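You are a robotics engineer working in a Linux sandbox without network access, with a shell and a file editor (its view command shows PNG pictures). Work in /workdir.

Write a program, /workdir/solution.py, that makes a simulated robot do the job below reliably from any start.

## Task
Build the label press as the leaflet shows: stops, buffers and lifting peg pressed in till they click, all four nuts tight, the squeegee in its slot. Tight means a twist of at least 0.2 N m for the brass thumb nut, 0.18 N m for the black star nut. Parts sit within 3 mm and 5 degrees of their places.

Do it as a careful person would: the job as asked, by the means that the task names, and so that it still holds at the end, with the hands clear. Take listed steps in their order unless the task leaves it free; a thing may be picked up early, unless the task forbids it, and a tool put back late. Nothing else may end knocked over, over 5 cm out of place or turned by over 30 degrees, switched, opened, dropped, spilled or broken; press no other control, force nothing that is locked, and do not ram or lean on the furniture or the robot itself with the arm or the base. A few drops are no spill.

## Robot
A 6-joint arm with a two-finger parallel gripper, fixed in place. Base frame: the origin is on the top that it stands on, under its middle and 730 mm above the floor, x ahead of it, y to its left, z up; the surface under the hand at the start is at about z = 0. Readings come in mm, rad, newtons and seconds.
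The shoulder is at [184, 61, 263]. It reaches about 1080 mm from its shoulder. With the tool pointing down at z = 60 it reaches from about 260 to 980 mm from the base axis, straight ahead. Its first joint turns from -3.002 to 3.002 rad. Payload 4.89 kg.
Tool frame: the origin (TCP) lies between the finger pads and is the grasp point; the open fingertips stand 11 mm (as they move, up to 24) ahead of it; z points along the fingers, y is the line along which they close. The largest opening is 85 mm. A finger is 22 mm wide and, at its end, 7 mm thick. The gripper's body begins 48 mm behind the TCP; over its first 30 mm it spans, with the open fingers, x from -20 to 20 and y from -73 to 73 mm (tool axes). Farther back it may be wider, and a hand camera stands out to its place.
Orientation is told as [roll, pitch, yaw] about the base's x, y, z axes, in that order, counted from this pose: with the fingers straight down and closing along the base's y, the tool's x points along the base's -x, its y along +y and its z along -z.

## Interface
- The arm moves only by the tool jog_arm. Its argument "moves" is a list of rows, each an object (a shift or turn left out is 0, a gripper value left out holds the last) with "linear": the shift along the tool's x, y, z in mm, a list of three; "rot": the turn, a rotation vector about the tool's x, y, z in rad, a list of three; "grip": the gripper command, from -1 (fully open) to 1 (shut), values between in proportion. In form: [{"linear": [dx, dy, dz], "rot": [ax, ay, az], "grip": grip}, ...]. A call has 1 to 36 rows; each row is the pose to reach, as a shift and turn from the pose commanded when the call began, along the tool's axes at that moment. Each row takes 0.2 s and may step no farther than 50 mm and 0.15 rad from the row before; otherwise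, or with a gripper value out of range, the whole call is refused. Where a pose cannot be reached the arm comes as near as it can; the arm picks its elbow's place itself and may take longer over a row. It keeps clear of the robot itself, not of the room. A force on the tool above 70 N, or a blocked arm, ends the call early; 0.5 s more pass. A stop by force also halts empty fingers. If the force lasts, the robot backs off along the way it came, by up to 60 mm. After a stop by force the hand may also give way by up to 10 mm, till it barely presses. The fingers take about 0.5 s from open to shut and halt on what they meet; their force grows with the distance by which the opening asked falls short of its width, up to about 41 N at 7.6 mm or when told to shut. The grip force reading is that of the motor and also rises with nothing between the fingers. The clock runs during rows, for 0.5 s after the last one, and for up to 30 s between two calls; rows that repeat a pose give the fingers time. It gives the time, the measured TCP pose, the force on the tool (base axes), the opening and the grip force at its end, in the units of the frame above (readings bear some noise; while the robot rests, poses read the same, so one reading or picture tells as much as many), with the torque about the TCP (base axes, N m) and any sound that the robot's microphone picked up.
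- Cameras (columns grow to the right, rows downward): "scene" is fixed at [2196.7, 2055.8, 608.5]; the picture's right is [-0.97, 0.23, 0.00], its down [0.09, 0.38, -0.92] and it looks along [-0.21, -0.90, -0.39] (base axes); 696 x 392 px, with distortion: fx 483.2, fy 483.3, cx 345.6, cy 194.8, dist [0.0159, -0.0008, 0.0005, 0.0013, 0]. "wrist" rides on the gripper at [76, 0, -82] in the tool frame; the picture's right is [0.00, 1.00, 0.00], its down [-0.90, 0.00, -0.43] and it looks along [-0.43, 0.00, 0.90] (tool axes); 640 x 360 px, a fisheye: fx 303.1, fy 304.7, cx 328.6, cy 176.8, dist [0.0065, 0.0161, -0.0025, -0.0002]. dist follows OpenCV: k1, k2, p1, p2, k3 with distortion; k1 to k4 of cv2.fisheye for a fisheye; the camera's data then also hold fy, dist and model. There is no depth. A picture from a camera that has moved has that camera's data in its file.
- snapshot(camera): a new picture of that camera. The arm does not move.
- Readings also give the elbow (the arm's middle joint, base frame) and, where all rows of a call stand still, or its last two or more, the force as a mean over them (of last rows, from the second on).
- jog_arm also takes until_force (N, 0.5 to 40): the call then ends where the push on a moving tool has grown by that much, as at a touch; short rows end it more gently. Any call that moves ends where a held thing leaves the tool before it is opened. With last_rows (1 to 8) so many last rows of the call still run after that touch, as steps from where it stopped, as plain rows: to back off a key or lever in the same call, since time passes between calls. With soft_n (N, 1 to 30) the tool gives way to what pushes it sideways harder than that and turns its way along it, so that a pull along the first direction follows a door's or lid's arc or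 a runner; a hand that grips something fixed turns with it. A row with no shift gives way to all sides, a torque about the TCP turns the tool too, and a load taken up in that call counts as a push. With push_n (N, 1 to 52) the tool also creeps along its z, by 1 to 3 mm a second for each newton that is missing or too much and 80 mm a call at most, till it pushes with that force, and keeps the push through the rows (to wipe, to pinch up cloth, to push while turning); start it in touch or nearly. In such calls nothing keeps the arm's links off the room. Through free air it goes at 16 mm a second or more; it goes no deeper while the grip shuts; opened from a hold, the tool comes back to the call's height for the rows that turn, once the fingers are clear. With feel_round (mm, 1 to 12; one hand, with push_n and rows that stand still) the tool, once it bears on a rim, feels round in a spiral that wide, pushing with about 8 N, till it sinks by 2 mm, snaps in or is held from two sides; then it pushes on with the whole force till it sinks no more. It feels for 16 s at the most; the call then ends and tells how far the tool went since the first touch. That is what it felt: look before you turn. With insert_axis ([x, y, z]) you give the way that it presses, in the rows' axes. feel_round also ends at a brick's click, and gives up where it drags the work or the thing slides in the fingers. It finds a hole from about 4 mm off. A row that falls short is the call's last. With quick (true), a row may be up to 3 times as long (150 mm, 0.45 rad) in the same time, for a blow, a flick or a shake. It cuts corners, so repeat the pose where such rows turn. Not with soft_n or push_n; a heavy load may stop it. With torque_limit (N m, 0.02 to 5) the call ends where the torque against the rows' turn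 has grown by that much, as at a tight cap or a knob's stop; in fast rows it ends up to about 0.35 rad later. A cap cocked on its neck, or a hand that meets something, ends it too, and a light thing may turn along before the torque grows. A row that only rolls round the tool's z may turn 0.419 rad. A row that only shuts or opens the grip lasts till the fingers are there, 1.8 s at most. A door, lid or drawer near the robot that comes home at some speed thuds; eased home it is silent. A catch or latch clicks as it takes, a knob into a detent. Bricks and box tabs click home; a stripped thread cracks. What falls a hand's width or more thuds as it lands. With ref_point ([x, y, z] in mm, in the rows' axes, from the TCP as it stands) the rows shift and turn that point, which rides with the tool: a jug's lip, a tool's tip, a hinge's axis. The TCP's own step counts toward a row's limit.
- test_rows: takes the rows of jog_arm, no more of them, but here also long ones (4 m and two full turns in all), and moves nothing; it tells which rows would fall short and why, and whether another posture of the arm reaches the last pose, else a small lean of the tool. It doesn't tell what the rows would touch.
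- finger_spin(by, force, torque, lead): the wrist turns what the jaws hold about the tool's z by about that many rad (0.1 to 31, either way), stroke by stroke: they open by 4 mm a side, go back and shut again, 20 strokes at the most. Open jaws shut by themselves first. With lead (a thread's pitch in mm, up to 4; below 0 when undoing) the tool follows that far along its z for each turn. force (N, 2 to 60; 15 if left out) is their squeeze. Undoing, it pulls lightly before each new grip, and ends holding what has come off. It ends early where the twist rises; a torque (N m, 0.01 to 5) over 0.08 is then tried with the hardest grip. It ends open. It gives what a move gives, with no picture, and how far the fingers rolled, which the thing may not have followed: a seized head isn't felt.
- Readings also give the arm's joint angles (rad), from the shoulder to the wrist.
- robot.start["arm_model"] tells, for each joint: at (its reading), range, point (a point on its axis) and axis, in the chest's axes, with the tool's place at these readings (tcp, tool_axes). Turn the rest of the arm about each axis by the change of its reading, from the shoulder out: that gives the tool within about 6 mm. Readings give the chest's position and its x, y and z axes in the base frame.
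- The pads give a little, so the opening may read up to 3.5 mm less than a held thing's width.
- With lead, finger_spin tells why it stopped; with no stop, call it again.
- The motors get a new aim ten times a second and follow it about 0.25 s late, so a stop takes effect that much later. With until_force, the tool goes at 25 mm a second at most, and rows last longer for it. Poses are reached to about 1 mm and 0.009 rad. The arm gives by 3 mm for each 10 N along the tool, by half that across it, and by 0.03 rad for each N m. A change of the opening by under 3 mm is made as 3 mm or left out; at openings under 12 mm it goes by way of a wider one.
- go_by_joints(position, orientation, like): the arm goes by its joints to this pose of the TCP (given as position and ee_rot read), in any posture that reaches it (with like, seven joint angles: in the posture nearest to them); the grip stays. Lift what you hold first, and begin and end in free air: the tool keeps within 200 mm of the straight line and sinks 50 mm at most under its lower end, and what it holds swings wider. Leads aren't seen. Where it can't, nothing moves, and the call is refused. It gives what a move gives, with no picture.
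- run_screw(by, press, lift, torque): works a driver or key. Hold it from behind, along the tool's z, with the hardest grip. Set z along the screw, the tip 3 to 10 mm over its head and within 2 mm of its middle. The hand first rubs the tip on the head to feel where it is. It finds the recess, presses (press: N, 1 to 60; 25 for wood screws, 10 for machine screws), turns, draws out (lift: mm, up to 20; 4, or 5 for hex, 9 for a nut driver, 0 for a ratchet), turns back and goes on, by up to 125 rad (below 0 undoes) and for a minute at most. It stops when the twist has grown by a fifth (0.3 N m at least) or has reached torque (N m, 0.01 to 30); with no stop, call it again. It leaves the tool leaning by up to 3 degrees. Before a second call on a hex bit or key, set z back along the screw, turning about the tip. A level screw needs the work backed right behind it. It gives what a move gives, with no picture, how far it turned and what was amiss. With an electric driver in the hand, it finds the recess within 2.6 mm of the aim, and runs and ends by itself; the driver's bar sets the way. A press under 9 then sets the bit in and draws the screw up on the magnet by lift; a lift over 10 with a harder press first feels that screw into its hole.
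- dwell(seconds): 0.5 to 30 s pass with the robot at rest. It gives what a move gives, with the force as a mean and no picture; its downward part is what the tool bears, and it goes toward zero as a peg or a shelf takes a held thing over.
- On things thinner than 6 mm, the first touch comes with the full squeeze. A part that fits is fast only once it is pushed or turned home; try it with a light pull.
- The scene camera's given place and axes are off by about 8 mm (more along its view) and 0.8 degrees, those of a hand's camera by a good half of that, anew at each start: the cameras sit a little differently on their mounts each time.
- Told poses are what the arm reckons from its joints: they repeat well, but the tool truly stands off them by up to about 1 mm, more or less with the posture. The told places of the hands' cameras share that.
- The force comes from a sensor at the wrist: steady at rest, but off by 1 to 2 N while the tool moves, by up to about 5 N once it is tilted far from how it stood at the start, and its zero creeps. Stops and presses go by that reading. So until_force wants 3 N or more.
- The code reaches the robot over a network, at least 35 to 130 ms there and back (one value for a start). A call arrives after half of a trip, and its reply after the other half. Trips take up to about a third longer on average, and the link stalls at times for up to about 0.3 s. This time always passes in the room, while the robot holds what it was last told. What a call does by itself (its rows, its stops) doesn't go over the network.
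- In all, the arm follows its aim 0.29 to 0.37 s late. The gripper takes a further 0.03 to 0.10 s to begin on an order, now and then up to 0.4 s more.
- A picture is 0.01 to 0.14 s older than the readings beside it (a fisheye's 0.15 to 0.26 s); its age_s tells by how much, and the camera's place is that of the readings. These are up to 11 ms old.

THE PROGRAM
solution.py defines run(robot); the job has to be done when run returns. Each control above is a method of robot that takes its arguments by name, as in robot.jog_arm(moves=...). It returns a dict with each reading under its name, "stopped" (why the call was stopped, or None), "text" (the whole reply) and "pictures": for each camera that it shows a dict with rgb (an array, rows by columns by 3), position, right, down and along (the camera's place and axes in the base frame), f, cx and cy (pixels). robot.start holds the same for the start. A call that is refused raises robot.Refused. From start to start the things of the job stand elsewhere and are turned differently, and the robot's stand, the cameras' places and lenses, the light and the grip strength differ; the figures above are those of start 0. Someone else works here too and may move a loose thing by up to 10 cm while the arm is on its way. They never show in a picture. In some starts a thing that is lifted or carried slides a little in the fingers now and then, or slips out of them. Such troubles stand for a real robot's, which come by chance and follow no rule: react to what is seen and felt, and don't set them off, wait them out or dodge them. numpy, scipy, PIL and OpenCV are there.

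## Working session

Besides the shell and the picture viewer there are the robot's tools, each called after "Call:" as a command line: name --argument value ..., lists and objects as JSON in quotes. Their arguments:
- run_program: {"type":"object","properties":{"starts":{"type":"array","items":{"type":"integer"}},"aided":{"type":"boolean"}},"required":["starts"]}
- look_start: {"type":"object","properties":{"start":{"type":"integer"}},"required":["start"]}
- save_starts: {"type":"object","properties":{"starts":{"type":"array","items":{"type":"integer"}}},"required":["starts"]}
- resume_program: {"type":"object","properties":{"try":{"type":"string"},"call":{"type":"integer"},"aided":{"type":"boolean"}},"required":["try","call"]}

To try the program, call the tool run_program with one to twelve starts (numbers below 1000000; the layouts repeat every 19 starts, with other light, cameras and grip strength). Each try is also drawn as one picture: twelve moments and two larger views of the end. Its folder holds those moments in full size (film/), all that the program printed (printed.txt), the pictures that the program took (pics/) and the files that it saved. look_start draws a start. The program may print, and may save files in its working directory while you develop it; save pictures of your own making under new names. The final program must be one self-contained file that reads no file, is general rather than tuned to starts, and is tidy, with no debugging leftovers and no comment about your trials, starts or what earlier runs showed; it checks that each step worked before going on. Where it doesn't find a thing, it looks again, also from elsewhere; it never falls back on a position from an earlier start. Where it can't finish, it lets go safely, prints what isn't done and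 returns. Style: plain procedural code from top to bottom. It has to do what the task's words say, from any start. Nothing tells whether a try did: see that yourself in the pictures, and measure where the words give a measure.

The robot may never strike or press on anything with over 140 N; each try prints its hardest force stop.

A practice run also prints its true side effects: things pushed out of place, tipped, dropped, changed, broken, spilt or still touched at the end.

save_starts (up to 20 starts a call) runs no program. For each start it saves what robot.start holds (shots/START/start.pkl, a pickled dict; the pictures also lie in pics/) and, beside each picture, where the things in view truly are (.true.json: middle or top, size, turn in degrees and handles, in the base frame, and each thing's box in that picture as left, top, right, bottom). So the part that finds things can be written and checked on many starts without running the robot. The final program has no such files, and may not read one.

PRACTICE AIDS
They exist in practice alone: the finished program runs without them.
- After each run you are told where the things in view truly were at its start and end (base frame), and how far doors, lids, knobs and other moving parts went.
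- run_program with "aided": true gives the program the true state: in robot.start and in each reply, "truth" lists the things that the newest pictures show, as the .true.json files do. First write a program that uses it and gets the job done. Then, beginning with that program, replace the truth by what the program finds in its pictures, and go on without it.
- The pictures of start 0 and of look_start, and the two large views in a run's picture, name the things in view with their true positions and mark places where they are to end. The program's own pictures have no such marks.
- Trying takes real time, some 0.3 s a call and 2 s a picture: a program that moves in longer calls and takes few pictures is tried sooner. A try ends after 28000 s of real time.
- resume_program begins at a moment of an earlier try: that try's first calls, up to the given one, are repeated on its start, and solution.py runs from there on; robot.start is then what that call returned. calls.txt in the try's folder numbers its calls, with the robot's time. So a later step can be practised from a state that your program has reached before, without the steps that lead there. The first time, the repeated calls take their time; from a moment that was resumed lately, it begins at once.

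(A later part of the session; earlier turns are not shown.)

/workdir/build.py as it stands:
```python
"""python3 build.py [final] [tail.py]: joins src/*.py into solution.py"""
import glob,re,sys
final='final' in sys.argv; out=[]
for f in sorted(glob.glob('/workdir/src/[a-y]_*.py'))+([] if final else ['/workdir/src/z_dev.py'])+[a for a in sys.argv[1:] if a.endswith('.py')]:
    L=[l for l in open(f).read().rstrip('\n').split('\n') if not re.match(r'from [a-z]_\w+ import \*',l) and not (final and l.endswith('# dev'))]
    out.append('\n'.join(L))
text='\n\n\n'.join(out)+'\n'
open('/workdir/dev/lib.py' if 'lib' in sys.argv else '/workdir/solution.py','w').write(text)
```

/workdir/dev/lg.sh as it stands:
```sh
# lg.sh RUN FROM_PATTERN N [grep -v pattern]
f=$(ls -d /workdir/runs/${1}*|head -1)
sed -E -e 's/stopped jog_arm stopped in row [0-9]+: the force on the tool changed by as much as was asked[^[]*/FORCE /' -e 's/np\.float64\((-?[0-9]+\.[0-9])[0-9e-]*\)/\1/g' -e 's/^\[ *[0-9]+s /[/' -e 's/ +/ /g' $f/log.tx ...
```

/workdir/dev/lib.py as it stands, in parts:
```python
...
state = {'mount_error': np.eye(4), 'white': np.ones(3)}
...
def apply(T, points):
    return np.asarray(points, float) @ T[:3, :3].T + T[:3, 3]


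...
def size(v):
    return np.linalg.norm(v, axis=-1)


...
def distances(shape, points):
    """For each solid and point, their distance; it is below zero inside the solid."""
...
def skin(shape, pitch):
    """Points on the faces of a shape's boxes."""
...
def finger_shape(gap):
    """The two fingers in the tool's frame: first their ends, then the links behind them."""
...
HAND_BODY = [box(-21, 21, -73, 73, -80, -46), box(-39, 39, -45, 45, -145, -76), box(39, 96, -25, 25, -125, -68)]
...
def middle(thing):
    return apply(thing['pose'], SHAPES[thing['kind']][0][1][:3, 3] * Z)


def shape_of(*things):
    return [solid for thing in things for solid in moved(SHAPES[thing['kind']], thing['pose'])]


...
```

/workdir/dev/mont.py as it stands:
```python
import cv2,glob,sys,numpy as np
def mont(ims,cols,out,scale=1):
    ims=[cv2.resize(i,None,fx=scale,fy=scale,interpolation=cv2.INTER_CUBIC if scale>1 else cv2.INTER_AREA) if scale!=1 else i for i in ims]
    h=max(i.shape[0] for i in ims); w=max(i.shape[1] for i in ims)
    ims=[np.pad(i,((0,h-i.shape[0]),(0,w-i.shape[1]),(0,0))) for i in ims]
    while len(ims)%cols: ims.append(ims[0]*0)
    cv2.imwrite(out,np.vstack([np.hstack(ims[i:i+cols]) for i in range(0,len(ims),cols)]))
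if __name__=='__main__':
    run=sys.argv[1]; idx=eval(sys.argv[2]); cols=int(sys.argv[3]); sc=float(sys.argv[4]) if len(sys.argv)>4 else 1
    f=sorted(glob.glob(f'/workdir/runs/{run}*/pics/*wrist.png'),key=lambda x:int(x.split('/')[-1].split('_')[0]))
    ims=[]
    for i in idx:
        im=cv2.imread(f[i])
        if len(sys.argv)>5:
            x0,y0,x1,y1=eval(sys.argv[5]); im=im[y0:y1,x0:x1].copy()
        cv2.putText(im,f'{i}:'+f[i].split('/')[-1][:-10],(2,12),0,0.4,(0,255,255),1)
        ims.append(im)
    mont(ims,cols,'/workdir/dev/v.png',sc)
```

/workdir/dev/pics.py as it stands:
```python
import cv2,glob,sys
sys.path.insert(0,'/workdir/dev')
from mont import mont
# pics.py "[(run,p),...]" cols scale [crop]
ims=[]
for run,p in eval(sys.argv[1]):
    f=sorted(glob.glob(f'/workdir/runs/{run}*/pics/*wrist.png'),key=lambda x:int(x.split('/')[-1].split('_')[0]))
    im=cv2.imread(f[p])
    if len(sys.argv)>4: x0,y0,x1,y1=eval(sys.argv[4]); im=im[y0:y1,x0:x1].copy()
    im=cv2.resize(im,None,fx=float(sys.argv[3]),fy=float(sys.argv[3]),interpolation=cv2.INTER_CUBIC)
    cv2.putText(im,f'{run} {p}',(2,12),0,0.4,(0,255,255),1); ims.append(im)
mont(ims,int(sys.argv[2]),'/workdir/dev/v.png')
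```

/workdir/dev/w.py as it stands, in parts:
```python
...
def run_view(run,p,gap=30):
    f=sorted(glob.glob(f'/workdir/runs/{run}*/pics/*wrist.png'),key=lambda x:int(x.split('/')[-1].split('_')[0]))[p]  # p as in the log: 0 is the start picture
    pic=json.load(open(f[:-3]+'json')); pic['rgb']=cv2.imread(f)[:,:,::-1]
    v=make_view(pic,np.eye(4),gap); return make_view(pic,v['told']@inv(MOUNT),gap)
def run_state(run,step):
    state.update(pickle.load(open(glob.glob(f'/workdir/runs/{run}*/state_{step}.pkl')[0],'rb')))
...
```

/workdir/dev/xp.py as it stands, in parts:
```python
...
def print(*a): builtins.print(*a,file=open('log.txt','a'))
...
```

Call:
run_program --starts '[76,80,81,82,84,85]'

```text
start 76: the program ran to its end; ended at 1663 s after 613 calls; force stops 0; side effects: none; picture: runs/039_start76/film.png
truly, at the start (base frame, mm): press base middle [441.0, -339.0, 26.0], turned 90.0 degrees; blue shim middle [416.0, -129.0, 20.0], turned 90.0 degrees; white bearing block middle [319.0, -79.0, 16.0], turned 77.0 degrees; keeper plate middle [416.0, -9.0, 21.0], turned 90.0 degrees; blue shim middle [416.0, -69.0, 20.0], turned 90.0 degrees; white bearing block middle [329.0, 16.0, 16.0], turned -180.0 degrees; keeper plate middle [416.0, 51.0, 21.0], turned 90.0 degrees; hinge bar middle [522.0, -627.0, 31.0], turned 93.0 degrees; label screen middle [316.0, -693.0, 18.0], turned 129.0 degrees; orange clamp strip middle [631.0, -597.0, 4.0], turned 95.0 degrees; small squeegee middle [354.0, -532.0, 38.0], turned 93.0 degrees; red lay stop middle [333.0, 71.0, 16.0], turned 12.0 degrees; red lay stop middle [456.0, -167.0, 16.0], turned 20.0 degrees; red lay stop middle [530.0, -59.0, 16.0], turned -65.0 degrees; black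 buffer middle [561.0, -17.0, 23.0], turned 90.0 degrees; black buffer middle [536.0, -122.0, 18.0], turned 165.0 degrees
truly, at the end (base frame, mm): press base middle [441.0, -337.0, 26.0], turned 89.0 degrees; blue shim middle [344.0, -436.0, 16.0], turned 89.0 degrees; white bearing block middle [347.0, -234.0, 26.0], turned 89.0 degrees; keeper plate middle [347.0, -235.0, 38.0], turned 88.0 degrees; white bearing block middle [344.0, -437.0, 26.0], turned 89.0 degrees; keeper plate middle [345.0, -436.0, 38.0], turned 87.0 degrees; hinge bar middle [363.0, -337.0, 41.0], turned 89.0 degrees; label screen middle [460.0, -337.0, 36.0], turned 90.0 degrees; orange clamp strip middle [377.0, -337.0, 49.0], turned 89.0 degrees; small squeegee middle [507.0, -231.0, 43.0], turned 89.0 degrees; brass thumb nut middle [322.0, -436.0, 50.0], turned -60.0 degrees; brass thumb nut middle [325.0, -234.0, 50.0], turned 59.0 degrees; black star nut middle [377.0, -292.0, 61.0], turned 28.0 degrees; black star nut middle [376.0, -382.0, 61.0], turned 56.0 degrees; yellow lifting peg middle [545.0, -338.0, 52.0], turned -32.0 degrees; fittings board middle [441.0, -39.0, 11.0], turned 90.0 degrees
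truly, parts that move: white proof box left side turns from 90 (shut) to 0 (open) degrees: 0 at the start, 0 to 0 on the way, 0 at the end; white proof box left lid wing turns from 90 (shut) to 0 (open) degrees: 0 at the start, 0 to 0 on the way, 0 at the end; white proof box left back ear turns from 90 (shut) to 0 (open) degrees: 0 at the start, 0 to 0 on the way, 0 at the end; white proof box lid flap turns from 90 (shut) to 0 (open) degrees: 0 at the start, 0 to 0 on the way, 0 at the end; white proof box left front ear turns from 90 (shut) to 0 (open) degrees: -0 at the start, -0 to -0 on the way, -0 at the end
strip: the hand was stopped as it rose
star nut: the star nut is not where it was
The press is built.

start 80: the program ran to its end; ended at 1642 s after 610 calls; force stops 0; side effects: none; picture: runs/039_start80/film.png
truly, at the start (base frame, mm): press base middle [442.0, -439.0, 26.0], turned 90.0 degrees; blue shim middle [417.0, -229.0, 20.0], turned 90.0 degrees; white bearing block middle [330.0, -194.0, 16.0], turned 180.0 degrees; keeper plate middle [417.0, -109.0, 21.0], turned 90.0 degrees; blue shim middle [417.0, -169.0, 20.0], turned 90.0 degrees; white bearing block middle [330.0, -84.0, 16.0], turned 180.0 degrees; keeper plate middle [417.0, -49.0, 21.0], turned 90.0 degrees; hinge bar middle [539.0, -860.0, 31.0], turned 83.0 degrees; label screen middle [361.0, -849.0, 18.0], turned 109.0 degrees; orange clamp strip middle [626.0, -730.0, 11.0], turned -105.0 degrees; small squeegee middle [371.0, -656.0, 38.0], turned 88.0 degrees; red lay stop middle [493.0, -199.0, 16.0], turned -61.0 degrees; red lay stop middle [475.0, -160.0, 16.0], turned 105.0 degrees; red lay stop middle [341.0, -263.0, 16.0], turned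 170.0 degrees; black buffer middle [524.0, -72.0, 18.0], turned 164.0 degrees; black buffer middle [562.0, -73.0, 23.0], turned 90.0 degrees
truly, at the end (base frame, mm): press base middle [442.0, -438.0, 26.0], turned 90.0 degrees; blue shim middle [346.0, -538.0, 16.0], turned 89.0 degrees; white bearing block middle [346.0, -538.0, 26.0], turned -90.0 degrees; keeper plate middle [347.0, -336.0, 38.0], turned 89.0 degrees; white bearing block middle [348.0, -336.0, 26.0], turned -90.0 degrees; keeper plate middle [346.0, -538.0, 38.0], turned 89.0 degrees; hinge bar middle [364.0, -437.0, 41.0], turned 90.0 degrees; label screen middle [462.0, -438.0, 36.0], turned 90.0 degrees; orange clamp strip middle [378.0, -437.0, 49.0], turned 90.0 degrees; small squeegee middle [507.0, -332.0, 43.0], turned 90.0 degrees; brass thumb nut middle [325.0, -336.0, 50.0], turned 103.0 degrees; brass thumb nut middle [324.0, -538.0, 50.0], turned 160.0 degrees; black star nut middle [377.0, -482.0, 61.0], turned 33.0 degrees; black star nut middle [378.0, -392.0, 61.0], turned 19.0 degrees; yellow lifting peg middle [546.0, -439.0, 52.0], turned 68.0 degrees; fittings board middle [442.0, -139.0, 11.0], turned 90.0 degrees
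truly, parts that move: white proof box left lid wing turns from 90 (shut) to 0 (open) degrees: 0 at the start, 0 to 0 on the way, 0 at the end; white proof box lid turns from 90 (shut) to 0 (open) degrees: 0 at the start, 0 to 0 on the way, 0 at the end; white proof box lid flap turns from 90 (shut) to 0 (open) degrees: 0 at the start, 0 to 0 on the way, 0 at the end
stop: there is no free way
block: the block is not where it was
The press is built.

start 81: the program ran to its end; ended at 1765 s after 625 calls; force stops 0; side effects: none; picture: runs/039_start81/film.png
truly, at the start (base frame, mm): press base middle [441.0, -439.0, 26.0], turned 90.0 degrees; blue shim middle [416.0, -229.0, 19.0], turned 90.0 degrees; white bearing block middle [322.0, -238.0, 16.0], turned -68.0 degrees; keeper plate middle [416.0, -109.0, 21.0], turned 90.0 degrees; blue shim middle [416.0, -169.0, 19.0], turned 90.0 degrees; white bearing block middle [313.0, -56.0, 16.0], turned 0.0 degrees; keeper plate middle [416.0, -49.0, 21.0], turned 90.0 degrees; hinge bar middle [530.0, -749.0, 31.0], turned -98.0 degrees; label screen middle [313.0, -847.0, 18.0], turned 154.0 degrees; orange clamp strip middle [614.0, -739.0, 9.0], turned -91.0 degrees; small squeegee middle [357.0, -671.0, 38.0], turned 89.0 degrees; red lay stop middle [532.0, -233.0, 16.0], turned -168.0 degrees; red lay stop middle [478.0, -266.0, 16.0], turned 110.0 degrees; red lay stop middle [561.0, -161.0, 22.0], turned 90.0 degrees; black buffer middle [354.0, -89.0, 18.0], turned 0.0 degrees; black buffer middle [334.0, -160.0, 18.0], turned 0.0 degrees
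truly, at the end (base frame, mm): press base middle [441.0, -438.0, 26.0], turned 89.0 degrees; blue shim middle [345.0, -538.0, 16.0], turned 90.0 degrees; white bearing block middle [347.0, -335.0, 26.0], turned -90.0 degrees; keeper plate middle [347.0, -336.0, 37.0], turned 89.0 degrees; blue shim middle [348.0, -336.0, 16.0], turned 89.0 degrees; white bearing block middle [346.0, -538.0, 26.0], turned -90.0 degrees; keeper plate middle [345.0, -538.0, 37.0], turned 90.0 degrees; hinge bar middle [364.0, -437.0, 41.0], turned 90.0 degrees; label screen middle [461.0, -437.0, 36.0], turned 90.0 degrees; orange clamp strip middle [377.0, -437.0, 49.0], turned -90.0 degrees; small squeegee middle [508.0, -331.0, 43.0], turned 89.0 degrees; brass thumb nut middle [325.0, -335.0, 49.0], turned 3.0 degrees; brass thumb nut middle [323.0, -537.0, 49.0], turned -107.0 degrees; black star nut middle [378.0, -392.0, 61.0], turned 51.0 degrees; black star nut middle [377.0, -482.0, 61.0], turned -80.0 degrees; yellow lifting peg middle [544.0, -438.0, 52.0], turned 58.0 degrees
truly, parts that move: white proof box left lid wing turns from 90 (shut) to 0 (open) degrees: 0 at the start, 0 to 0 on the way, 0 at the end; white proof box lid flap turns from 90 (shut) to 0 (open) degrees: 0 at the start, 0 to 0 on the way, 0 at the end; white proof box lid turns from 90 (shut) to 0 (open) degrees: 0 at the start, 0 to 0 on the way, 0 at the end; white proof box left side turns from 90 (shut) to 0 (open) degrees: 0 at the start, 0 to 0 on the way, 0 at the end
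buffer: the buffer is not where it was
The press is built.

start 82: the program ran to its end; ended at 1577 s after 531 calls; force stops 0; side effects: none; picture: runs/039_start82/film.png
truly, at the start (base frame, mm): press base middle [392.0, -439.0, 26.0], turned 90.0 degrees; blue shim middle [352.0, -240.0, 20.0], turned 87.0 degrees; white bearing block middle [266.0, -239.0, 16.0], turned -18.0 degrees; keeper plate middle [359.0, -120.0, 21.0], turned 87.0 degrees; blue shim middle [356.0, -180.0, 20.0], turned 87.0 degrees; white bearing block middle [267.0, -27.0, 16.0], turned -87.0 degrees; keeper plate middle [363.0, -61.0, 21.0], turned 87.0 degrees; hinge bar middle [475.0, -743.0, 31.0], turned 95.0 degrees; label screen middle [290.0, -842.0, 18.0], turned -142.0 degrees; orange clamp strip middle [542.0, -691.0, 20.0], turned 104.0 degrees; small squeegee middle [303.0, -654.0, 38.0], turned 95.0 degrees; red lay stop middle [496.0, -269.0, 22.0], turned 87.0 degrees; red lay stop middle [498.0, -225.0, 22.0], turned 87.0 degrees; red lay stop middle [501.0, -181.0, 22.0], turned 87.0 degrees; black buffer middle [503.0, -137.0, 23.0], turned 87.0 degrees; black buffer middle [481.0, -87.0, 18.0], turned -141.0 degrees
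truly, at the end (base frame, mm): press base middle [392.0, -437.0, 26.0], turned 89.0 degrees; blue shim middle [295.0, -536.0, 16.0], turned 90.0 degrees; white bearing block middle [296.0, -538.0, 26.0], turned 89.0 degrees; keeper plate middle [298.0, -335.0, 38.0], turned 91.0 degrees; blue shim middle [298.0, -334.0, 16.0], turned 89.0 degrees; white bearing block middle [298.0, -335.0, 26.0], turned -91.0 degrees; keeper plate middle [296.0, -536.0, 38.0], turned 90.0 degrees; hinge bar middle [315.0, -436.0, 41.0], turned 89.0 degrees; label screen middle [412.0, -438.0, 36.0], turned 89.0 degrees; orange clamp strip middle [328.0, -436.0, 49.0], turned 89.0 degrees; small squeegee middle [458.0, -331.0, 43.0], turned 89.0 degrees; brass thumb nut middle [276.0, -335.0, 49.0], turned -152.0 degrees; brass thumb nut middle [273.0, -537.0, 49.0], turned -97.0 degrees; black star nut middle [328.0, -481.0, 61.0], turned 115.0 degrees; black star nut middle [329.0, -391.0, 61.0], turned 78.0 degrees; yellow lifting peg middle [497.0, -439.0, 52.0], turned 45.0 degrees
truly, parts that move: white proof box left lid wing turns from 90 (shut) to 0 (open) degrees: 0 at the start, 0 to 0 on the way, 0 at the end; white proof box lid flap turns from 90 (shut) to 0 (open) degrees: 0 at the start, 0 to 0 on the way, 0 at the end; white proof box lid turns from 90 (shut) to 0 (open) degrees: 0 at the start, 0 to 0 on the way, 0 at the end
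The press is built.

start 84: the program ran to its end; ended at 1849 s after 708 calls; force stops 0; side effects: none; picture: runs/039_start84/film.png
truly, at the start (base frame, mm): press base middle [392.0, -439.0, 26.0], turned 90.0 degrees; blue shim middle [362.0, -220.0, 20.0], turned 90.0 degrees; white bearing block middle [289.0, -229.0, 16.0], turned -160.0 degrees; keeper plate middle [362.0, -100.0, 21.0], turned 90.0 degrees; blue shim middle [362.0, -160.0, 20.0], turned 90.0 degrees; white bearing block middle [275.0, -75.0, 16.0], turned 180.0 degrees; keeper plate middle [363.0, -40.0, 21.0], turned 90.0 degrees; hinge bar middle [494.0, -757.0, 31.0], turned 100.0 degrees; label screen middle [293.0, -865.0, 18.0], turned -150.0 degrees; orange clamp strip middle [556.0, -775.0, 21.0], turned 94.0 degrees; small squeegee middle [388.0, -661.0, 38.0], turned 59.0 degrees; red lay stop middle [479.0, -153.0, 16.0], turned 67.0 degrees; red lay stop middle [429.0, -190.0, 16.0], turned 115.0 degrees; red lay stop middle [463.0, -65.0, 16.0], turned 108.0 degrees; black buffer middle [467.0, -209.0, 18.0], turned 120.0 degrees; black buffer middle [507.0, -65.0, 23.0], turned 90.0 degrees
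truly, at the end (base frame, mm): press base middle [392.0, -437.0, 26.0], turned 89.0 degrees; white bearing block middle [298.0, -335.0, 26.0], turned -91.0 degrees; keeper plate middle [298.0, -335.0, 38.0], turned 89.0 degrees; white bearing block middle [295.0, -536.0, 26.0], turned 89.0 degrees; keeper plate middle [295.0, -536.0, 38.0], turned 89.0 degrees; hinge bar middle [314.0, -435.0, 41.0], turned 89.0 degrees; label screen middle [411.0, -437.0, 36.0], turned 89.0 degrees; orange clamp strip middle [328.0, -436.0, 49.0], turned 89.0 degrees; small squeegee middle [458.0, -331.0, 43.0], turned 89.0 degrees; brass thumb nut middle [276.0, -334.0, 50.0], turned 171.0 degrees; black star nut middle [327.0, -481.0, 61.0], turned 61.0 degrees; black star nut middle [328.0, -391.0, 61.0], turned 77.0 degrees; yellow lifting peg middle [495.0, -438.0, 52.0], turned 45.0 degrees; press leaflet middle [109.0, -367.0, 138.0], turned 75.0 degrees; fittings board middle [387.0, -130.0, 11.0], turned 90.0 degrees; screen board middle [406.0, -786.0, 12.0], turned 94.0 degrees
truly, parts that move: white proof box left lid wing turns from 90 (shut) to 0 (open) degrees: 0 at the start, 0 to 0 on the way, 0 at the end; white proof box left side turns from 90 (shut) to 0 (open) degrees: 0 at the start, 0 to 0 on the way, 0 at the end; white proof box front wall turns from 90 (shut) to 0 (open) degrees: -0 at the start, -0 to -0 on the way, -0 at the end; white proof box lid flap turns from 90 (shut) to 0 (open) degrees: 0 at the start, 0 to 0 on the way, 0 at the end; white proof box lid turns from 90 (shut) to 0 (open) degrees: 0 at the start, 0 to 0 on the way, 0 at the end; white proof box back wall turns from 90 (shut) to 0 (open) degrees: -0 at the start, -0 to -0 on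 the way, -0 at the end
stop: the stop is not where it was put
stop: the fingers did not get down beside the stop
stop: the fingers did not get down beside the stop
stop: the fingers did not get down beside the stop
stop: the fingers did not get down beside the stop
stop: the fingers did not get down beside the stop
thumb nut: the thumb nut is not where it was
The press is built.

start 85: the program ran to its end; ended at 1868 s after 738 calls; force stops 0; side effects: none; picture: runs/039_start85/film.png
truly, at the start (base frame, mm): press base middle [392.0, -439.0, 26.0], turned 90.0 degrees; blue shim middle [366.0, -231.0, 20.0], turned 94.0 degrees; white bearing block middle [277.0, -203.0, 16.0], turned -176.0 degrees; keeper plate middle [357.0, -111.0, 21.0], turned 94.0 degrees; blue shim middle [362.0, -171.0, 20.0], turned 94.0 degrees; white bearing block middle [253.0, -125.0, 16.0], turned 99.0 degrees; keeper plate middle [352.0, -52.0, 21.0], turned 94.0 degrees; hinge bar middle [465.0, -784.0, 31.0], turned 81.0 degrees; label screen middle [265.0, -852.0, 18.0], turned -155.0 degrees; orange clamp strip middle [555.0, -743.0, 21.0], turned 98.0 degrees; small squeegee middle [320.0, -656.0, 38.0], turned 81.0 degrees; red lay stop middle [512.0, -240.0, 22.0], turned 94.0 degrees; red lay stop middle [277.0, -269.0, 16.0], turned -134.0 degrees; red lay stop middle [465.0, -109.0, 16.0], turned -165.0 degrees; black buffer middle [502.0, -108.0, 23.0], turned 94.0 degrees; black buffer middle [410.0, -6.0, 18.0], turned 151.0 degrees
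truly, at the end (base frame, mm): press base middle [391.0, -437.0, 26.0], turned 89.0 degrees; white bearing block middle [295.0, -538.0, 26.0], turned 90.0 degrees; keeper plate middle [297.0, -335.0, 38.0], turned 90.0 degrees; blue shim middle [298.0, -336.0, 17.0], turned 89.0 degrees; white bearing block middle [297.0, -336.0, 26.0], turned 89.0 degrees; keeper plate middle [295.0, -537.0, 38.0], turned 90.0 degrees; hinge bar middle [314.0, -436.0, 41.0], turned 90.0 degrees; label screen middle [410.0, -436.0, 36.0], turned 90.0 degrees; orange clamp strip middle [326.0, -435.0, 49.0], turned 90.0 degrees; small squeegee middle [458.0, -331.0, 43.0], turned 89.0 degrees; brass thumb nut middle [275.0, -335.0, 50.0], turned 55.0 degrees; black star nut middle [328.0, -391.0, 61.0], turned 143.0 degrees; black star nut middle [327.0, -481.0, 61.0], turned 144.0 degrees; yellow lifting peg middle [494.0, -436.0, 53.0], turned 46.0 degrees; press leaflet middle [126.0, -362.0, 133.0], turned 86.0 degrees; fittings board middle [385.0, -140.0, 11.0], turned 95.0 degrees
truly, parts that move: white proof box left lid wing turns from 90 (shut) to 0 (open) degrees: 0 at the start, 0 to 0 on the way, 0 at the end
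stop: the fingers did not get down beside the stop
stop: the fingers did not get down beside the stop
stop: the fingers did not get down beside the stop
stop: the fingers did not get down beside the stop
stop: the fingers did not get down beside the stop
stop: the fingers did not get down beside the stop
stop: the fingers did not get down beside the stop
stop: the fingers did not get down beside the stop
stop: the fingers did not get down beside the stop
The press is built.
```

```bash
cd /workdir; for s in 84 85; do echo == $s; bash dev/lg.sh 039_start$s "STEP 0" 400 "refit\|press " | awk '/STEP 3/{exit} 1' | grep -v "measure" | cut -c1-170 | head -62; done
```

```text
== 84
[c53 p26] STEP 0 ('stop', 'base', (-28, -25, 14.0))
[c53 p26] plan stop [ 424.6 -191.3 15.9] yaw 21 tilt 90 score 0.76 sh 0.81 (array([ 436. , -188. , 15.85]), 0.4, 19.7, -0.0)
[c59 p27] pick short -0.44 [0.0, 0.0, 0.4]
[c60 p27] gap 20.1 19.7 [-0.1, -0.5, 0.6]
[c67 p28] plan stop [ 436.1 -192.2 15.9] yaw 178 tilt 90 score 0.76 sh 0.81 (array([ 506.31, -240.45, 21. ]), 10.6, 13.7, 3.7)
[c74 p29] pick short -0.31 [0.2, 0.9, 0.1]
[c75 p29] gap 13.6 13.7 [0.4, 0.6, 0.4]
[c81 p30] fit_in 0 (0, 0) left 4.42 depth 3.99 [0.7, 1.0, 1.1] [-0.27, -0.07, 0.15]
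[c84 p31] plan stop [ 507. -240.4 26.5] yaw 133 tilt 0 score 0.76 sh 0.81 ('goal', 1.8, 13.7, -0.0)
[c91 p32] pick short 0.39 [0.0, -0.3, 1.0]
[c92 p32] gap 13.6 13.7 [-0.1, 0.1, 1.1]
[c98 p33] FORCE [355.0, -463.9, 42.5] [-0.3, -0.3, 1.8]
[c98 p33] fit_in 0 (0, 0) left 1.24 depth -0.7 [-0.3, -0.3, 1.8] [0.07, -0.03, 0.01]
[c106 p34] FORCE [364.0, -463.6, 50.3] [0.0, 0.1, 1.8]
[c111 p34] STEP 1 ('stop', 'base', (-28, 25, 14.0))
[c111 p34] plan stop [458.9 -65.3 15.9] yaw 130 tilt 90 score 0.73 sh 0.78 (array([ 436. , -188. , 16.02]), 0.8, 13.7, -0.0)
[c118 p35] pick short -0.22 [-0.5, 0.2, 0.9]
[c119 p35] gap 13.6 13.7 [-0.4, -0.1, 0.9]
[c123 p35] FORCE [436.9, -190.0, 49.1] [-0.4, 0.0, 2.1]
[c126 p36] MISHAP the stop is not where it was put
[c136 p40] search stop [ 435.84 -193.5 ] 51.85 ['stop [ 436.5 -188.4 15.8] yaw 90 tilt 90 score 0.71 sh 0.79']
[c136 p40] plan stop [ 482.9 -154.5 15.9] yaw -21 tilt 90 score 0.72 sh 0.77 (array([ 468. , -156. , 16.02]), 3.1, 7.2, -0.0)
[c142 p41] pick short 0.3 [0.1, 0.2, 1.0]
[c143 p41] gap 7.7 7.2 [-0.1, 0.0, 1.4]
[c150 p42] plan stop [ 468. -161. 16.] yaw 88 tilt 90 score 0.72 sh 0.77 (array([ 507.31, -152.2 , 21.05]), 10.5, 13.7, 4.8)
[c157 p43] pick short -0.3 [-0.4, 1.2, 0.2]
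[c158 p43] gap 13.6 13.7 [-0.2, 1.5, 0.4]
[c164 p44] fit_in 0 (0, 0) left 5.4 depth 5.05 [-0.3, -2.7, 2.2] [0.14, -0.05, 0.07]
[c167 p45] plan stop [ 507.8 -151.2 26.5] yaw -115 tilt 0 score 0.72 sh 0.77 ('goal', 2.4, 13.7, -0.0)
[c174 p46] pick short -0.12 [-0.4, -0.3, 0.4]
[c175 p46] gap 13.6 13.7 [-0.3, -0.3, 1.0]
[c181 p47] FORCE [354.3, -414.7, 42.2] [-0.4, 0.1, 1.3]
[c181 p47] fit_in 0 (0, 0) left 1.44 depth -0.7 [-0.4, 0.1, 1.3] [-0.01, -0.07, 0.01]
[c189 p48] FORCE [364.1, -413.3, 50.4] [-0.4, 0.0, 1.7]
[c196 p48] STEP 2 ('stop', 'base', (30, -53, 14.0))
[c196 p48] plan stop [ 436.5 -188.4 15.8] yaw 90 tilt 90 score 0.71 sh 0.79 (array([ 436. , -188. , 16.07]), 0.4, 13.7, -0.0)
[c203 p49] FORCE [436.9, -188.4, 48.8] [-0.6, -0.2, 1.4]
[c203 p49] pick short 13.69 [-0.6, -0.2, 1.4]
[c203 p49] MISHAP the fingers did not get down beside the stop
[c213 p53] plan stop [ 436.6 -187.9 15.6] yaw -89 tilt 90 score 0.71 sh 0.79 (array([ 436. , -188. , 16.07]), 0.4, 19.7, -0.0)
[c219 p54] FORCE [437.3, -183.4, 47.3] [-0.2, 0.3, 0.8]
[c219 p54] pick short 10.36 [-0.2, 0.3, 0.8]
[c219 p54] MISHAP the fingers did not get down beside the stop
[c229 p58] plan stop [ 436.4 -188.2 15.7] yaw 179 tilt 90 score 0.71 sh 0.79 (array([ 436. , -188. , 16.07]), 0.4, 19.7, -0.0)
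[c235 p59] pick short 0.24 [-0.6, -0.3, 1.2]
[c236 p59] gap 20.4 19.7 [-0.4, 0.1, 1.4]
[c243 p60] plan stop [ 434.5 -193.7 16.1] yaw 180 tilt 90 score 0.71 sh 0.79 ('goal', 10.8, 13.7, 3.5)
[c250 p61] FORCE [434.9, -212.7, 41.0] [0.3, 1.6, -0.2]
[c250 p61] pick short 7.05 [0.3, 1.6, -0.2]
[c250 p61] MISHAP the fingers did not get down beside the stop
[c260 p65] plan stop [ 434.9 -193.6 15.5] yaw 90 tilt 91 score 0.71 sh 0.79 (array([ 507.17, -152.05, 21.17]), 11.3, 13.7, 4.7)
[c266 p66] FORCE [434.9, -209.3, 41.8] [-0.1, 1.9, 0.8]
[c266 p66] pick short 7.05 [-0.1, 1.9, 0.8]
[c266 p66] MISHAP the fingers did not get down beside the stop
[c276 p70] plan stop [ 434.7 -193.7 15.6] yaw 90 tilt 90 score 0.71 sh 0.79 (array([ 507.17, -152.05, 21.17]), 10.6, 13.7, 4.7)
[c282 p71] FORCE [434.5, -208.8, 40.0] [0.2, 1.6, 0.8]
[c282 p71] pick short 5.09 [0.2, 1.6, 0.8]
[c282 p71] MISHAP the fingers did not get down beside the stop
[c292 p75] plan stop [ 434.6 -193.7 15.8] yaw 89 tilt 90 score 0.71 sh 0.79 ('goal', 11.0, 13.7, 3.8)
[c298 p76] pick short 0.17 [-0.1, 0.7, 0.9]
[c299 p76] gap 13.6 13.7 [-0.2, 0.6, 0.9]
[c305 p77] fit_in 0 (0, 0) left 4.16 depth 4.08 [0.0, 1.0, 0.7] [-0.25, -0.05, 0.05]
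== 85
[c53 p26] STEP 0 ('stop', 'base', (-28, -25, 14.0))
[c53 p26] plan stop [ 512. -238.7 26.5] yaw 0 tilt 0 score 0.90 sh 0.98 ('goal', 2.4, 13.7, -0.0)
[c59 p27] pick short -0.22 [-0.2, 0.0, 0.6]
[c60 p27] gap 13.7 13.7 [0.0, 0.0, 0.6]
[c66 p28] FORCE [355.0, -463.8, 42.0] [0.2, 0.4, 0.3]
[c66 p28] fit_in 0 (0, 0) left 1.12 depth -0.7 [0.2, 0.4, 0.3] [0.02, 0.02, 0.01]
[c74 p29] FORCE [364.0, -462.5, 50.6] [0.1, 0.4, 0.8]
[c82 p29] STEP 1 ('stop', 'base', (-28, 25, 14.0))
[c82 p29] plan stop [ 465. -112.8 15.8] yaw 94 tilt 90 score 0.71 sh 0.75 (array([ 508.81, -194.72, 21. ]), 10.2, 13.7, 3.4)
[c89 p30] FORCE [468.5, -130.7, 36.7] [1.1, 0.9, -0.4]
[c89 p30] pick short 3.04 [1.1, 0.9, -0.4]
[c89 p30] MISHAP the fingers did not get down beside the stop
[c99 p34] plan stop [ 465.3 -112.6 15.4] yaw 100 tilt 90 score 0.71 sh 0.75 (array([ 508.81, -194.72, 21. ]), 12.6, 13.7, 4.7)
[c105 p35] FORCE [468.4, -127.4, 39.0] [1.1, 0.4, -0.4]
[c105 p35] pick short 4.29 [1.1, 0.4, -0.4]
[c105 p35] MISHAP the fingers did not get down beside the stop
[c115 p39] plan stop [ 465.1 -112.9 16.3] yaw -80 tilt 90 score 0.71 sh 0.75 (array([ 508.81, -194.72, 21. ]), 9.2, 13.7, 4.1)
[c121 p40] FORCE [469.4, -129.9, 36.8] [1.4, 1.0, -0.5]
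[c121 p40] pick short 3.25 [1.4, 1.0, -0.5]
[c121 p40] MISHAP the fingers did not get down beside the stop
[c143 p50] board fittings board [ 383.7 -139.1 4.5] yaw 5 tilt 0 score 0.87 sh 0.00
[c143 p50] plan stop [ 464.8 -113. 15.9] yaw -84 tilt 90 score 0.66 sh 0.70 (array([ 508.62, -195.17, 21. ]), 10.1, 13.7, 3.4)
[c149 p51] FORCE [469.5, -130.4, 36.9] [1.0, 0.8, -0.8]
[c149 p51] pick short 3.23 [1.0, 0.8, -0.8]
[c149 p51] MISHAP the fingers did not get down beside the stop
[c159 p55] plan stop [ 465.5 -112.4 15.5] yaw 99 tilt 91 score 0.66 sh 0.70 (array([ 508.62, -195.17, 21. ]), 12.5, 13.7, 4.7)
[c165 p56] FORCE [468.2, -127.6, 38.7] [1.0, 0.9, 0.7]
[c165 p56] pick short 4.14 [1.0, 0.9, 0.7]
[c165 p56] MISHAP the fingers did not get down beside the stop
[c175 p60] plan stop [ 465.6 -112.5 16. ] yaw 100 tilt 90 score 0.66 sh 0.70 (array([ 508.62, -195.17, 21. ]), 11.7, 13.7, 3.4)
[c181 p61] FORCE [469.5, -130.4, 36.7] [1.1, 1.1, -0.2]
[c181 p61] pick short 3.0 [1.1, 1.1, -0.2]
[c181 p61] MISHAP the fingers did not get down beside the stop
[c191 p65] plan stop [ 465.3 -112.5 16.2] yaw -79 tilt 90 score 0.66 sh 0.70 (array([ 508.62, -195.17, 21. ]), 10.8, 13.7, 4.1)
[c197 p66] FORCE [468.6, -129.9, 36.6] [0.8, 1.0, -0.2]
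[c197 p66] pick short 3.02 [0.8, 1.0, -0.2]
[c197 p66] MISHAP the fingers did not get down beside the stop
[c219 p76] board fittings board [ 384. -138.7 4.5] yaw 5 tilt 0 score 0.93 sh 0.00
[c219 p76] plan stop [ 273.9 -265.5 15.9] yaw 160 tilt 90 score 0.72 sh 0.76 (array([ 472. , -200. , 15.85]), 2.0, 13.7, -0.0)
[c225 p77] pick short 0.08 [-0.1, 0.0, 1.0]
[c226 p77] gap 13.7 13.7 [0.0, -0.3, 0.9]
[c233 p78] plan stop [ 473.9 -193.9 15.8] yaw -88 tilt 90 score 0.72 sh 0.76 (array([ 472. , -200. , 15.85]), 1.3, 19.7, -0.0)
[c240 p79] pick short 0.68 [-0.3, -0.2, 1.1]
[c241 p79] gap 19.9 19.7 [-0.4, 0.0, 1.2]
[c248 p80] plan stop [ 470. -193. 15.8] yaw 2 tilt 90 score 0.72 sh 0.76 (array([ 508.9 , -194.93, 21. ]), 11.4, 13.7, 3.7)
[c255 p81] pick short 0.96 [-1.7, -0.2, 1.3]
[c257 p81] gap 13.7 13.7 [-1.3, -0.2, 1.4]
[c263 p82] fit_in 0 (0, 0) left 4.28 depth 3.99 [0.2, 0.3, -0.3] [-0.02, 0.05, 0.01]
[c266 p83] plan stop [ 510.8 -194.5 26.5] yaw 139 tilt 0 score 0.72 sh 0.76 ('goal', 1.8, 13.7, -0.0)
[c273 p84] pick short -0.19 [-0.5, -0.1, 1.4]
[c274 p84] gap 14.1 13.7 [-0.5, 0.1, 1.6]
[c280 p85] FORCE [355.8, -412.7, 41.6] [-0.7, 0.6, 1.3]
[c280 p85] fit_in 0 (0, 0) left 0.74 depth -0.7 [-0.7, 0.6, 1.3] [-0.02, -0.04, 0.0]
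[c288 p86] FORCE [364.2, -412.2, 50.6] [-0.4, 0.1, 1.5]
[c296 p86] STEP 2 ('stop', 'base', (30, -53, 14.0))
[c296 p86] plan stop [ 464.9 -112.8 16.5] yaw 99 tilt 90 score 0.64 sh 0.75 ('goal', 10.1, 13.7, 4.3)
[c303 p87] FORCE [469.7, -130.8, 36.7] [0.9, 0.9, 0.1]
[c303 p87] pick short 2.91 [0.9, 0.9, 0.1]
[c303 p87] MISHAP the fingers did not get down beside the stop
[c313 p91] plan stop [ 465.6 -112.7 15.9] yaw 99 tilt 90 score 0.64 sh 0.75 ('goal', 10.8, 13.7, 3.7)
[c319 p92] FORCE [469.7, -130.0, 36.6] [0.6, 0.8, -0.6]
[c319 p92] pick short 2.8 [0.6, 0.8, -0.6]
```

```bash
cd /workdir; for s in 84 85; do echo == $s; sed -e 's/^\[[^]]*\] //' runs/039_start$s/log.txt | awk '/STEP 0/{exit} 1' | grep -v "base\|leaflet\|screen\|strip\|squee\|hinge" | cut -c1-100; done; grep -n "stopped" runs/039_start84/log.txt | sed -n 4,9p | cut -c1-260;  python3 dev/pics.py "[('039_start84',36),('039_start84',49),('039_start84',50),('039_start85',30),('039_start85',31),('039_start85',35)]" 2 0.9
```

```text
== 84
  board fittings board [ 386.8 -129.9    4.5] yaw -0 tilt 0 score 0.76 sh 0.00
fittings board [ 386.8 -129.9    4.5] yaw -0 tilt 0 score 0.76 sh 0.00
shim [ 361.5 -219.6   19.5] yaw -0 tilt 0 score 0.93 sh 0.95
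shim [ 361.9 -159.6   19.5] yaw -0 tilt 0 score 0.84 sh 0.87
stop [ 424.6 -191.3   15.9] yaw 21 tilt 90 score 0.76 sh 0.81
stop [458.9 -65.3  15.9] yaw 130 tilt 90 score 0.73 sh 0.78
stop [ 482.9 -154.5   15.9] yaw -21 tilt 90 score 0.72 sh 0.77
lifting peg [507.3 -20.6  38.7] yaw -0 tilt 0 score 0.89 sh 0.92
thumb nut [ 454.2 -250.2   20. ] yaw -0 tilt 0 score 0.79 sh 0.92
thumb nut [ 438.6 -144.1   20. ] yaw 0 tilt 0 score 0.77 sh 0.91
buffer [507.  -64.5  27.5] yaw -0 tilt 0 score 0.96 sh 1.00
star nut [ 444.9 -100.1   20. ] yaw 0 tilt 0 score 0.85 sh 0.89
buffer [ 470.7 -205.6   18. ] yaw -136 tilt 90 score 0.83 sh 0.88
star nut [451.3 -28.1  20. ] yaw 0 tilt 0 score 0.83 sh 0.90
block [275.1 -74.2  16.4] yaw 90 tilt 0 score 0.78 sh 0.95
keeper [362.3 -39.6  21. ] yaw -0 tilt 0 score 0.78 sh 0.97
keeper [361.9 -99.6  21. ] yaw -0 tilt 0 score 0.75 sh 0.90
block [ 288.5 -228.3   16.4] yaw 110 tilt 0 score 0.73 sh 0.92
== 85
  board fittings board [ 383.9 -138.6    4.5] yaw 5 tilt 0 score 0.70 sh 0.00
fittings board [ 383.9 -138.6    4.5] yaw 5 tilt 0 score 0.70 sh 0.00
shim [ 366.2 -230.    19.5] yaw 5 tilt 0 score 0.87 sh 0.89
shim [ 361.3 -170.3   19.5] yaw 5 tilt 0 score 0.81 sh 0.84
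stop [ 512.  -238.7   26.5] yaw 0 tilt 0 score 0.90 sh 0.98
stop [ 465.  -112.8   15.8] yaw 94 tilt 90 score 0.71 sh 0.75
stop [ 273.9 -265.3   15.9] yaw 137 tilt 90 score 0.64 sh 0.69
lifting peg [494.4 -19.4  38.7] yaw -0 tilt 0 score 0.82 sh 0.85
thumb nut [ 448.7 -223.6   20. ] yaw 0 tilt 0 score 0.81 sh 0.92
thumb nut [ 443.9 -163.9   20. ] yaw 0 tilt 0 score 0.77 sh 0.91
buffer [ 501.5 -107.1   27.5] yaw -0 tilt 0 score 0.95 sh 1.00
star nut [444.4 -58.6  20. ] yaw 0 tilt 0 score 0.87 sh 0.92
star nut [ 422.7 -112.3   20. ] yaw 0 tilt 0 score 0.80 sh 0.87
buffer [406.3  -8.8  18. ] yaw 48 tilt 90 score 0.66 sh 0.69
block [ 276.5 -201.8   17.2] yaw 95 tilt 0 score 0.76 sh 0.95
keeper [351.5 -50.9  21. ] yaw 5 tilt 0 score 0.76 sh 0.92
keeper [ 356.3 -110.6   21. ] yaw 5 tilt 0 score 0.70 sh 0.87
block [ 252.1 -124.    17.2] yaw 9 tilt 0 score 0.61 sh 0.92
88:[ 536s c181 p47]    stopped jog_arm stopped in row 8: the force on the tool changed by as much as was asked; the commanded pose now lies on the row's line, as far along as the tool got [354.3, -414.7, 42.2] [-0.4, 0.1, 1.3]
92:[ 546s c189 p48]    stopped jog_arm stopped in row 5: the force on the tool changed by as much as was asked; the commanded pose now lies on the row's line, as far along as the tool got [364.1, -413.3, 50.4] [-0.4, 0.0, 1.7]
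102:[ 570s c203 p49]    stopped jog_arm stopped in row 3: the force on the tool changed by as much as was asked; the commanded pose now lies on the row's line, as far along as the tool got [436.9, -188.4, 48.8] [-0.6, -0.2, 1.4]
109:[ 592s c219 p54]    stopped jog_arm stopped in row 4: the force on the tool changed by as much as was asked; the commanded pose now lies on the row's line, as far along as the tool got [437.3, -183.4, 47.3] [-0.2, 0.3, 0.8]
121:[ 639s c250 p61]    stopped jog_arm stopped in row 6: the force on the tool changed by as much as was asked; the commanded pose now lies on the row's line, as far along as the tool got [434.9, -212.7, 41.0] [0.3, 1.6, -0.2]
128:[ 667s c266 p66]    stopped jog_arm stopped in row 7: the force on the tool changed by as much as was asked; the commanded pose now lies on the row's line, as far along as the tool got [434.9, -209.3, 41.8] [-0.1, 1.9, 0.8]
```

View /workdir/dev/v.png

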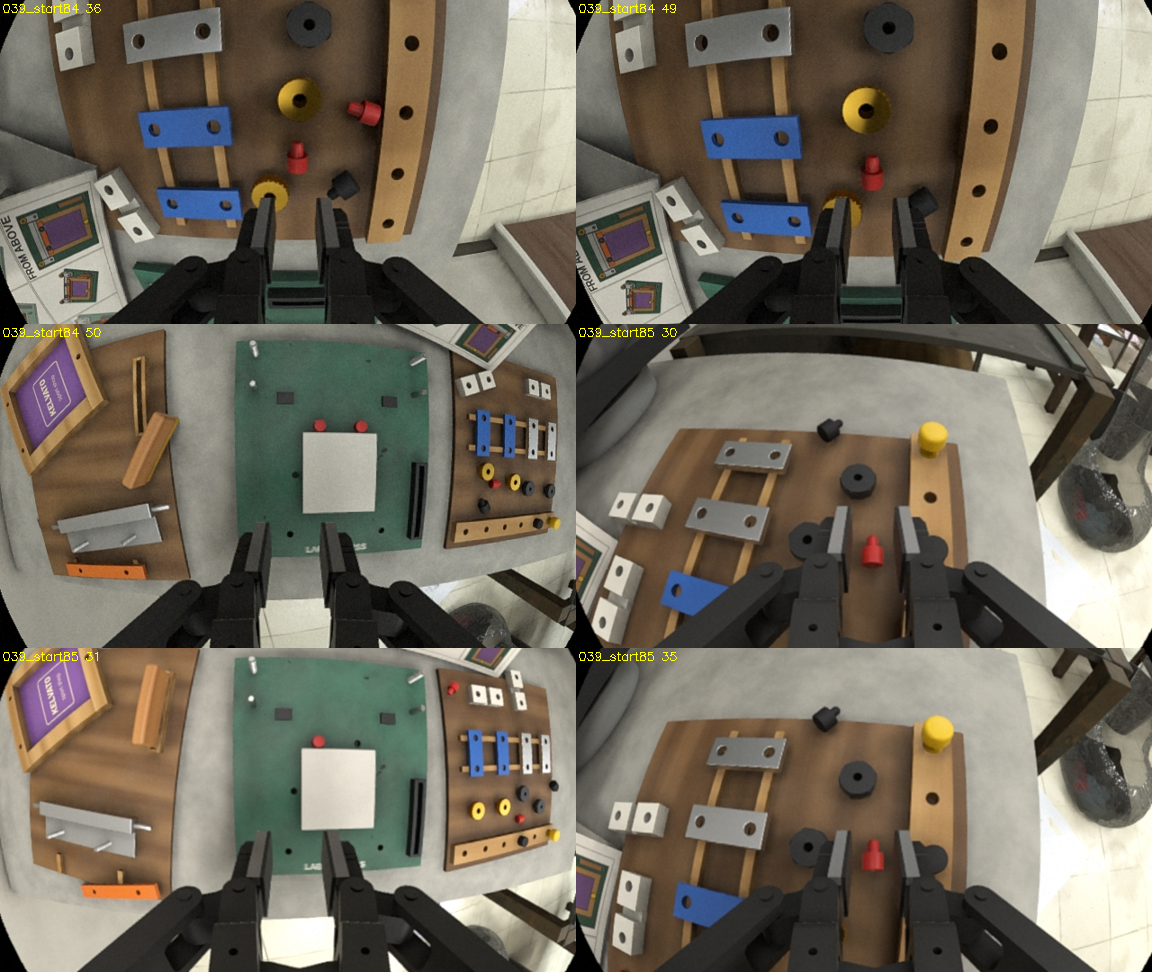

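```bash
cd /workdir/dev; cat > t1.py <<'E'
from w import *
run_state('039_start85',1)
for p,pos in ((30,(468.5,-130.7,36.7)),(35,(468.4,-127.4,39.0)),(40,(469.4,-129.9,36.8)),(56,(468.2,-127.6,38.7))):
    T=run_view('039_start85',p)['tool'].copy(); T[:3,3]=pos
    print(p,'lean',np.degrees(np.arccos(-T[2,2])).round(0),'y axis',T[:3,1].round(2), 'z axis',T[:3,2].round(2))
    hand=finger_shape(20.7)+HAND_BODY
    for i,s in enumerate(hand):
        pts=apply(T,skin([s],1.5))
        d=sorted((round(float(distances(shape_of(t),pts).min()),1),t['kind'],apply(inv(T),pts[distances(shape_of(t),pts).min(0).argmin()]).round(0).tolist()) for t in state['things'] if size(middle(t)-T[:3,3])<250 )
        if d[0][0]<9: print('  ',i,[x for x in d[:3] if x[0]<9])
E
python3 t1.py;  cd ..; bash dev/lg.sh 039_start85 "STEP 2" 400 "refit\|press " | awk '/STEP 3/{exit} 1' | grep -v "measure" | cut -c1-170 | sed -n 8,30p
```

```text
30 lean 60.0 y axis [0.98 0.18 0.  ] z axis [-0.16  0.86 -0.49]
   0 [(3.3, 'stop', [-11.0, -10.0, 22.0]), (6.3, 'fittings board', [-11.0, -18.0, 24.0])]
   1 [(2.7, 'fittings board', [-11.0, 18.0, 12.0]), (3.7, 'stop', [-11.0, 10.0, 22.0])]
   3 [(5.0, 'fittings board', [-9.0, 20.0, 6.0]), (7.7, 'buffer', [3.0, 24.0, 6.0])]
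   4 [(4.4, 'thumb nut', [-14.0, -33.0, -10.0])]
   5 [(8.5, 'fittings board', [-14.0, 18.0, -10.0])]
   6 [(4.9, 'thumb nut', [-19.0, -42.0, -20.0])]
35 lean 45.0 y axis [0.98 0.18 0.  ] z axis [-0.13  0.7  -0.71]
   0 [(2.8, 'stop', [-8.0, -10.0, 24.0]), (5.3, 'fittings board', [-11.0, -18.0, 24.0])]
   1 [(2.3, 'fittings board', [-11.0, 18.0, 14.0]), (4.3, 'stop', [-10.0, 10.0, 24.0])]
   3 [(5.9, 'buffer', [3.0, 24.0, 6.0]), (7.5, 'fittings board', [-9.0, 20.0, 6.0])]
40 lean 60.0 y axis [0.99 0.17 0.  ] z axis [-0.15  0.85 -0.5 ]
   0 [(2.1, 'stop', [-11.0, -10.0, 24.0]), (6.3, 'fittings board', [-11.0, -18.0, 24.0])]
   1 [(1.7, 'fittings board', [-11.0, 18.0, 12.0]), (4.9, 'stop', [-11.0, 10.0, 22.0]), (8.7, 'buffer', [-5.0, 18.0, 22.0])]
   3 [(5.1, 'fittings board', [-9.0, 20.0, 6.0]), (6.7, 'buffer', [3.0, 24.0, 6.0])]
   4 [(4.7, 'thumb nut', [-14.0, -31.0, -10.0])]
   5 [(8.7, 'fittings board', [-14.0, 18.0, -10.0])]
   6 [(5.3, 'thumb nut', [-19.0, -42.0, -20.0])]
56 lean 46.0 y axis [ 0.99  0.16 -0.  ] z axis [-0.11  0.71 -0.69]
   0 [(2.8, 'stop', [-8.0, -10.0, 24.0]), (5.2, 'fittings board', [-11.0, -10.0, 24.0])]
   1 [(2.5, 'fittings board', [-11.0, 18.0, 14.0]), (4.2, 'stop', [-10.0, 10.0, 22.0])]
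   3 [(6.2, 'buffer', [3.0, 24.0, 6.0]), (7.0, 'fittings board', [-9.0, 24.0, 6.0])]
[c319 p92] pick short 2.8 [0.6, 0.8, -0.6]
[c319 p92] MISHAP the fingers did not get down beside the stop
[c329 p96] plan stop [ 465.2 -112.8 15. ] yaw 100 tilt 91 score 0.64 sh 0.75 (array([ 513.92, -238.16, 21.46]), 12.9, 13.7, 4.9)
[c335 p97] FORCE [468.7, -129.3, 36.2] [1.1, 0.8, -0.5]
[c335 p97] pick short 2.29 [1.1, 0.8, -0.5]
[c337 p97] gap 13.7 13.7 [0.8, 0.7, -0.9]
[c343 p98] fit_in 0 (0, 0) left 5.14 depth 5.19 [1.0, 1.5, 0.4] [-0.16, 0.0, -0.07]
[c346 p99] plan stop [ 511.9 -238.8 26.9] yaw 26 tilt 0 score 0.64 sh 0.75 ('goal', 2.5, 13.7, -0.0)
[c353 p100] pick short 0.51 [-0.3, 0.0, 1.0]
[c354 p100] gap 13.7 13.7 [-0.3, 0.1, 3.3]
[c360 p101] FORCE [420.8, -498.7, 42.9] [-0.2, -0.1, 1.3]
[c360 p101] fit_in 0 (0, 0) left 1.55 depth -0.7 [-0.2, -0.1, 1.3] [0.01, -0.01, 0.02]
[c368 p102] FORCE [421.8, -490.7, 50.5] [-0.1, 0.1, 1.2]
```

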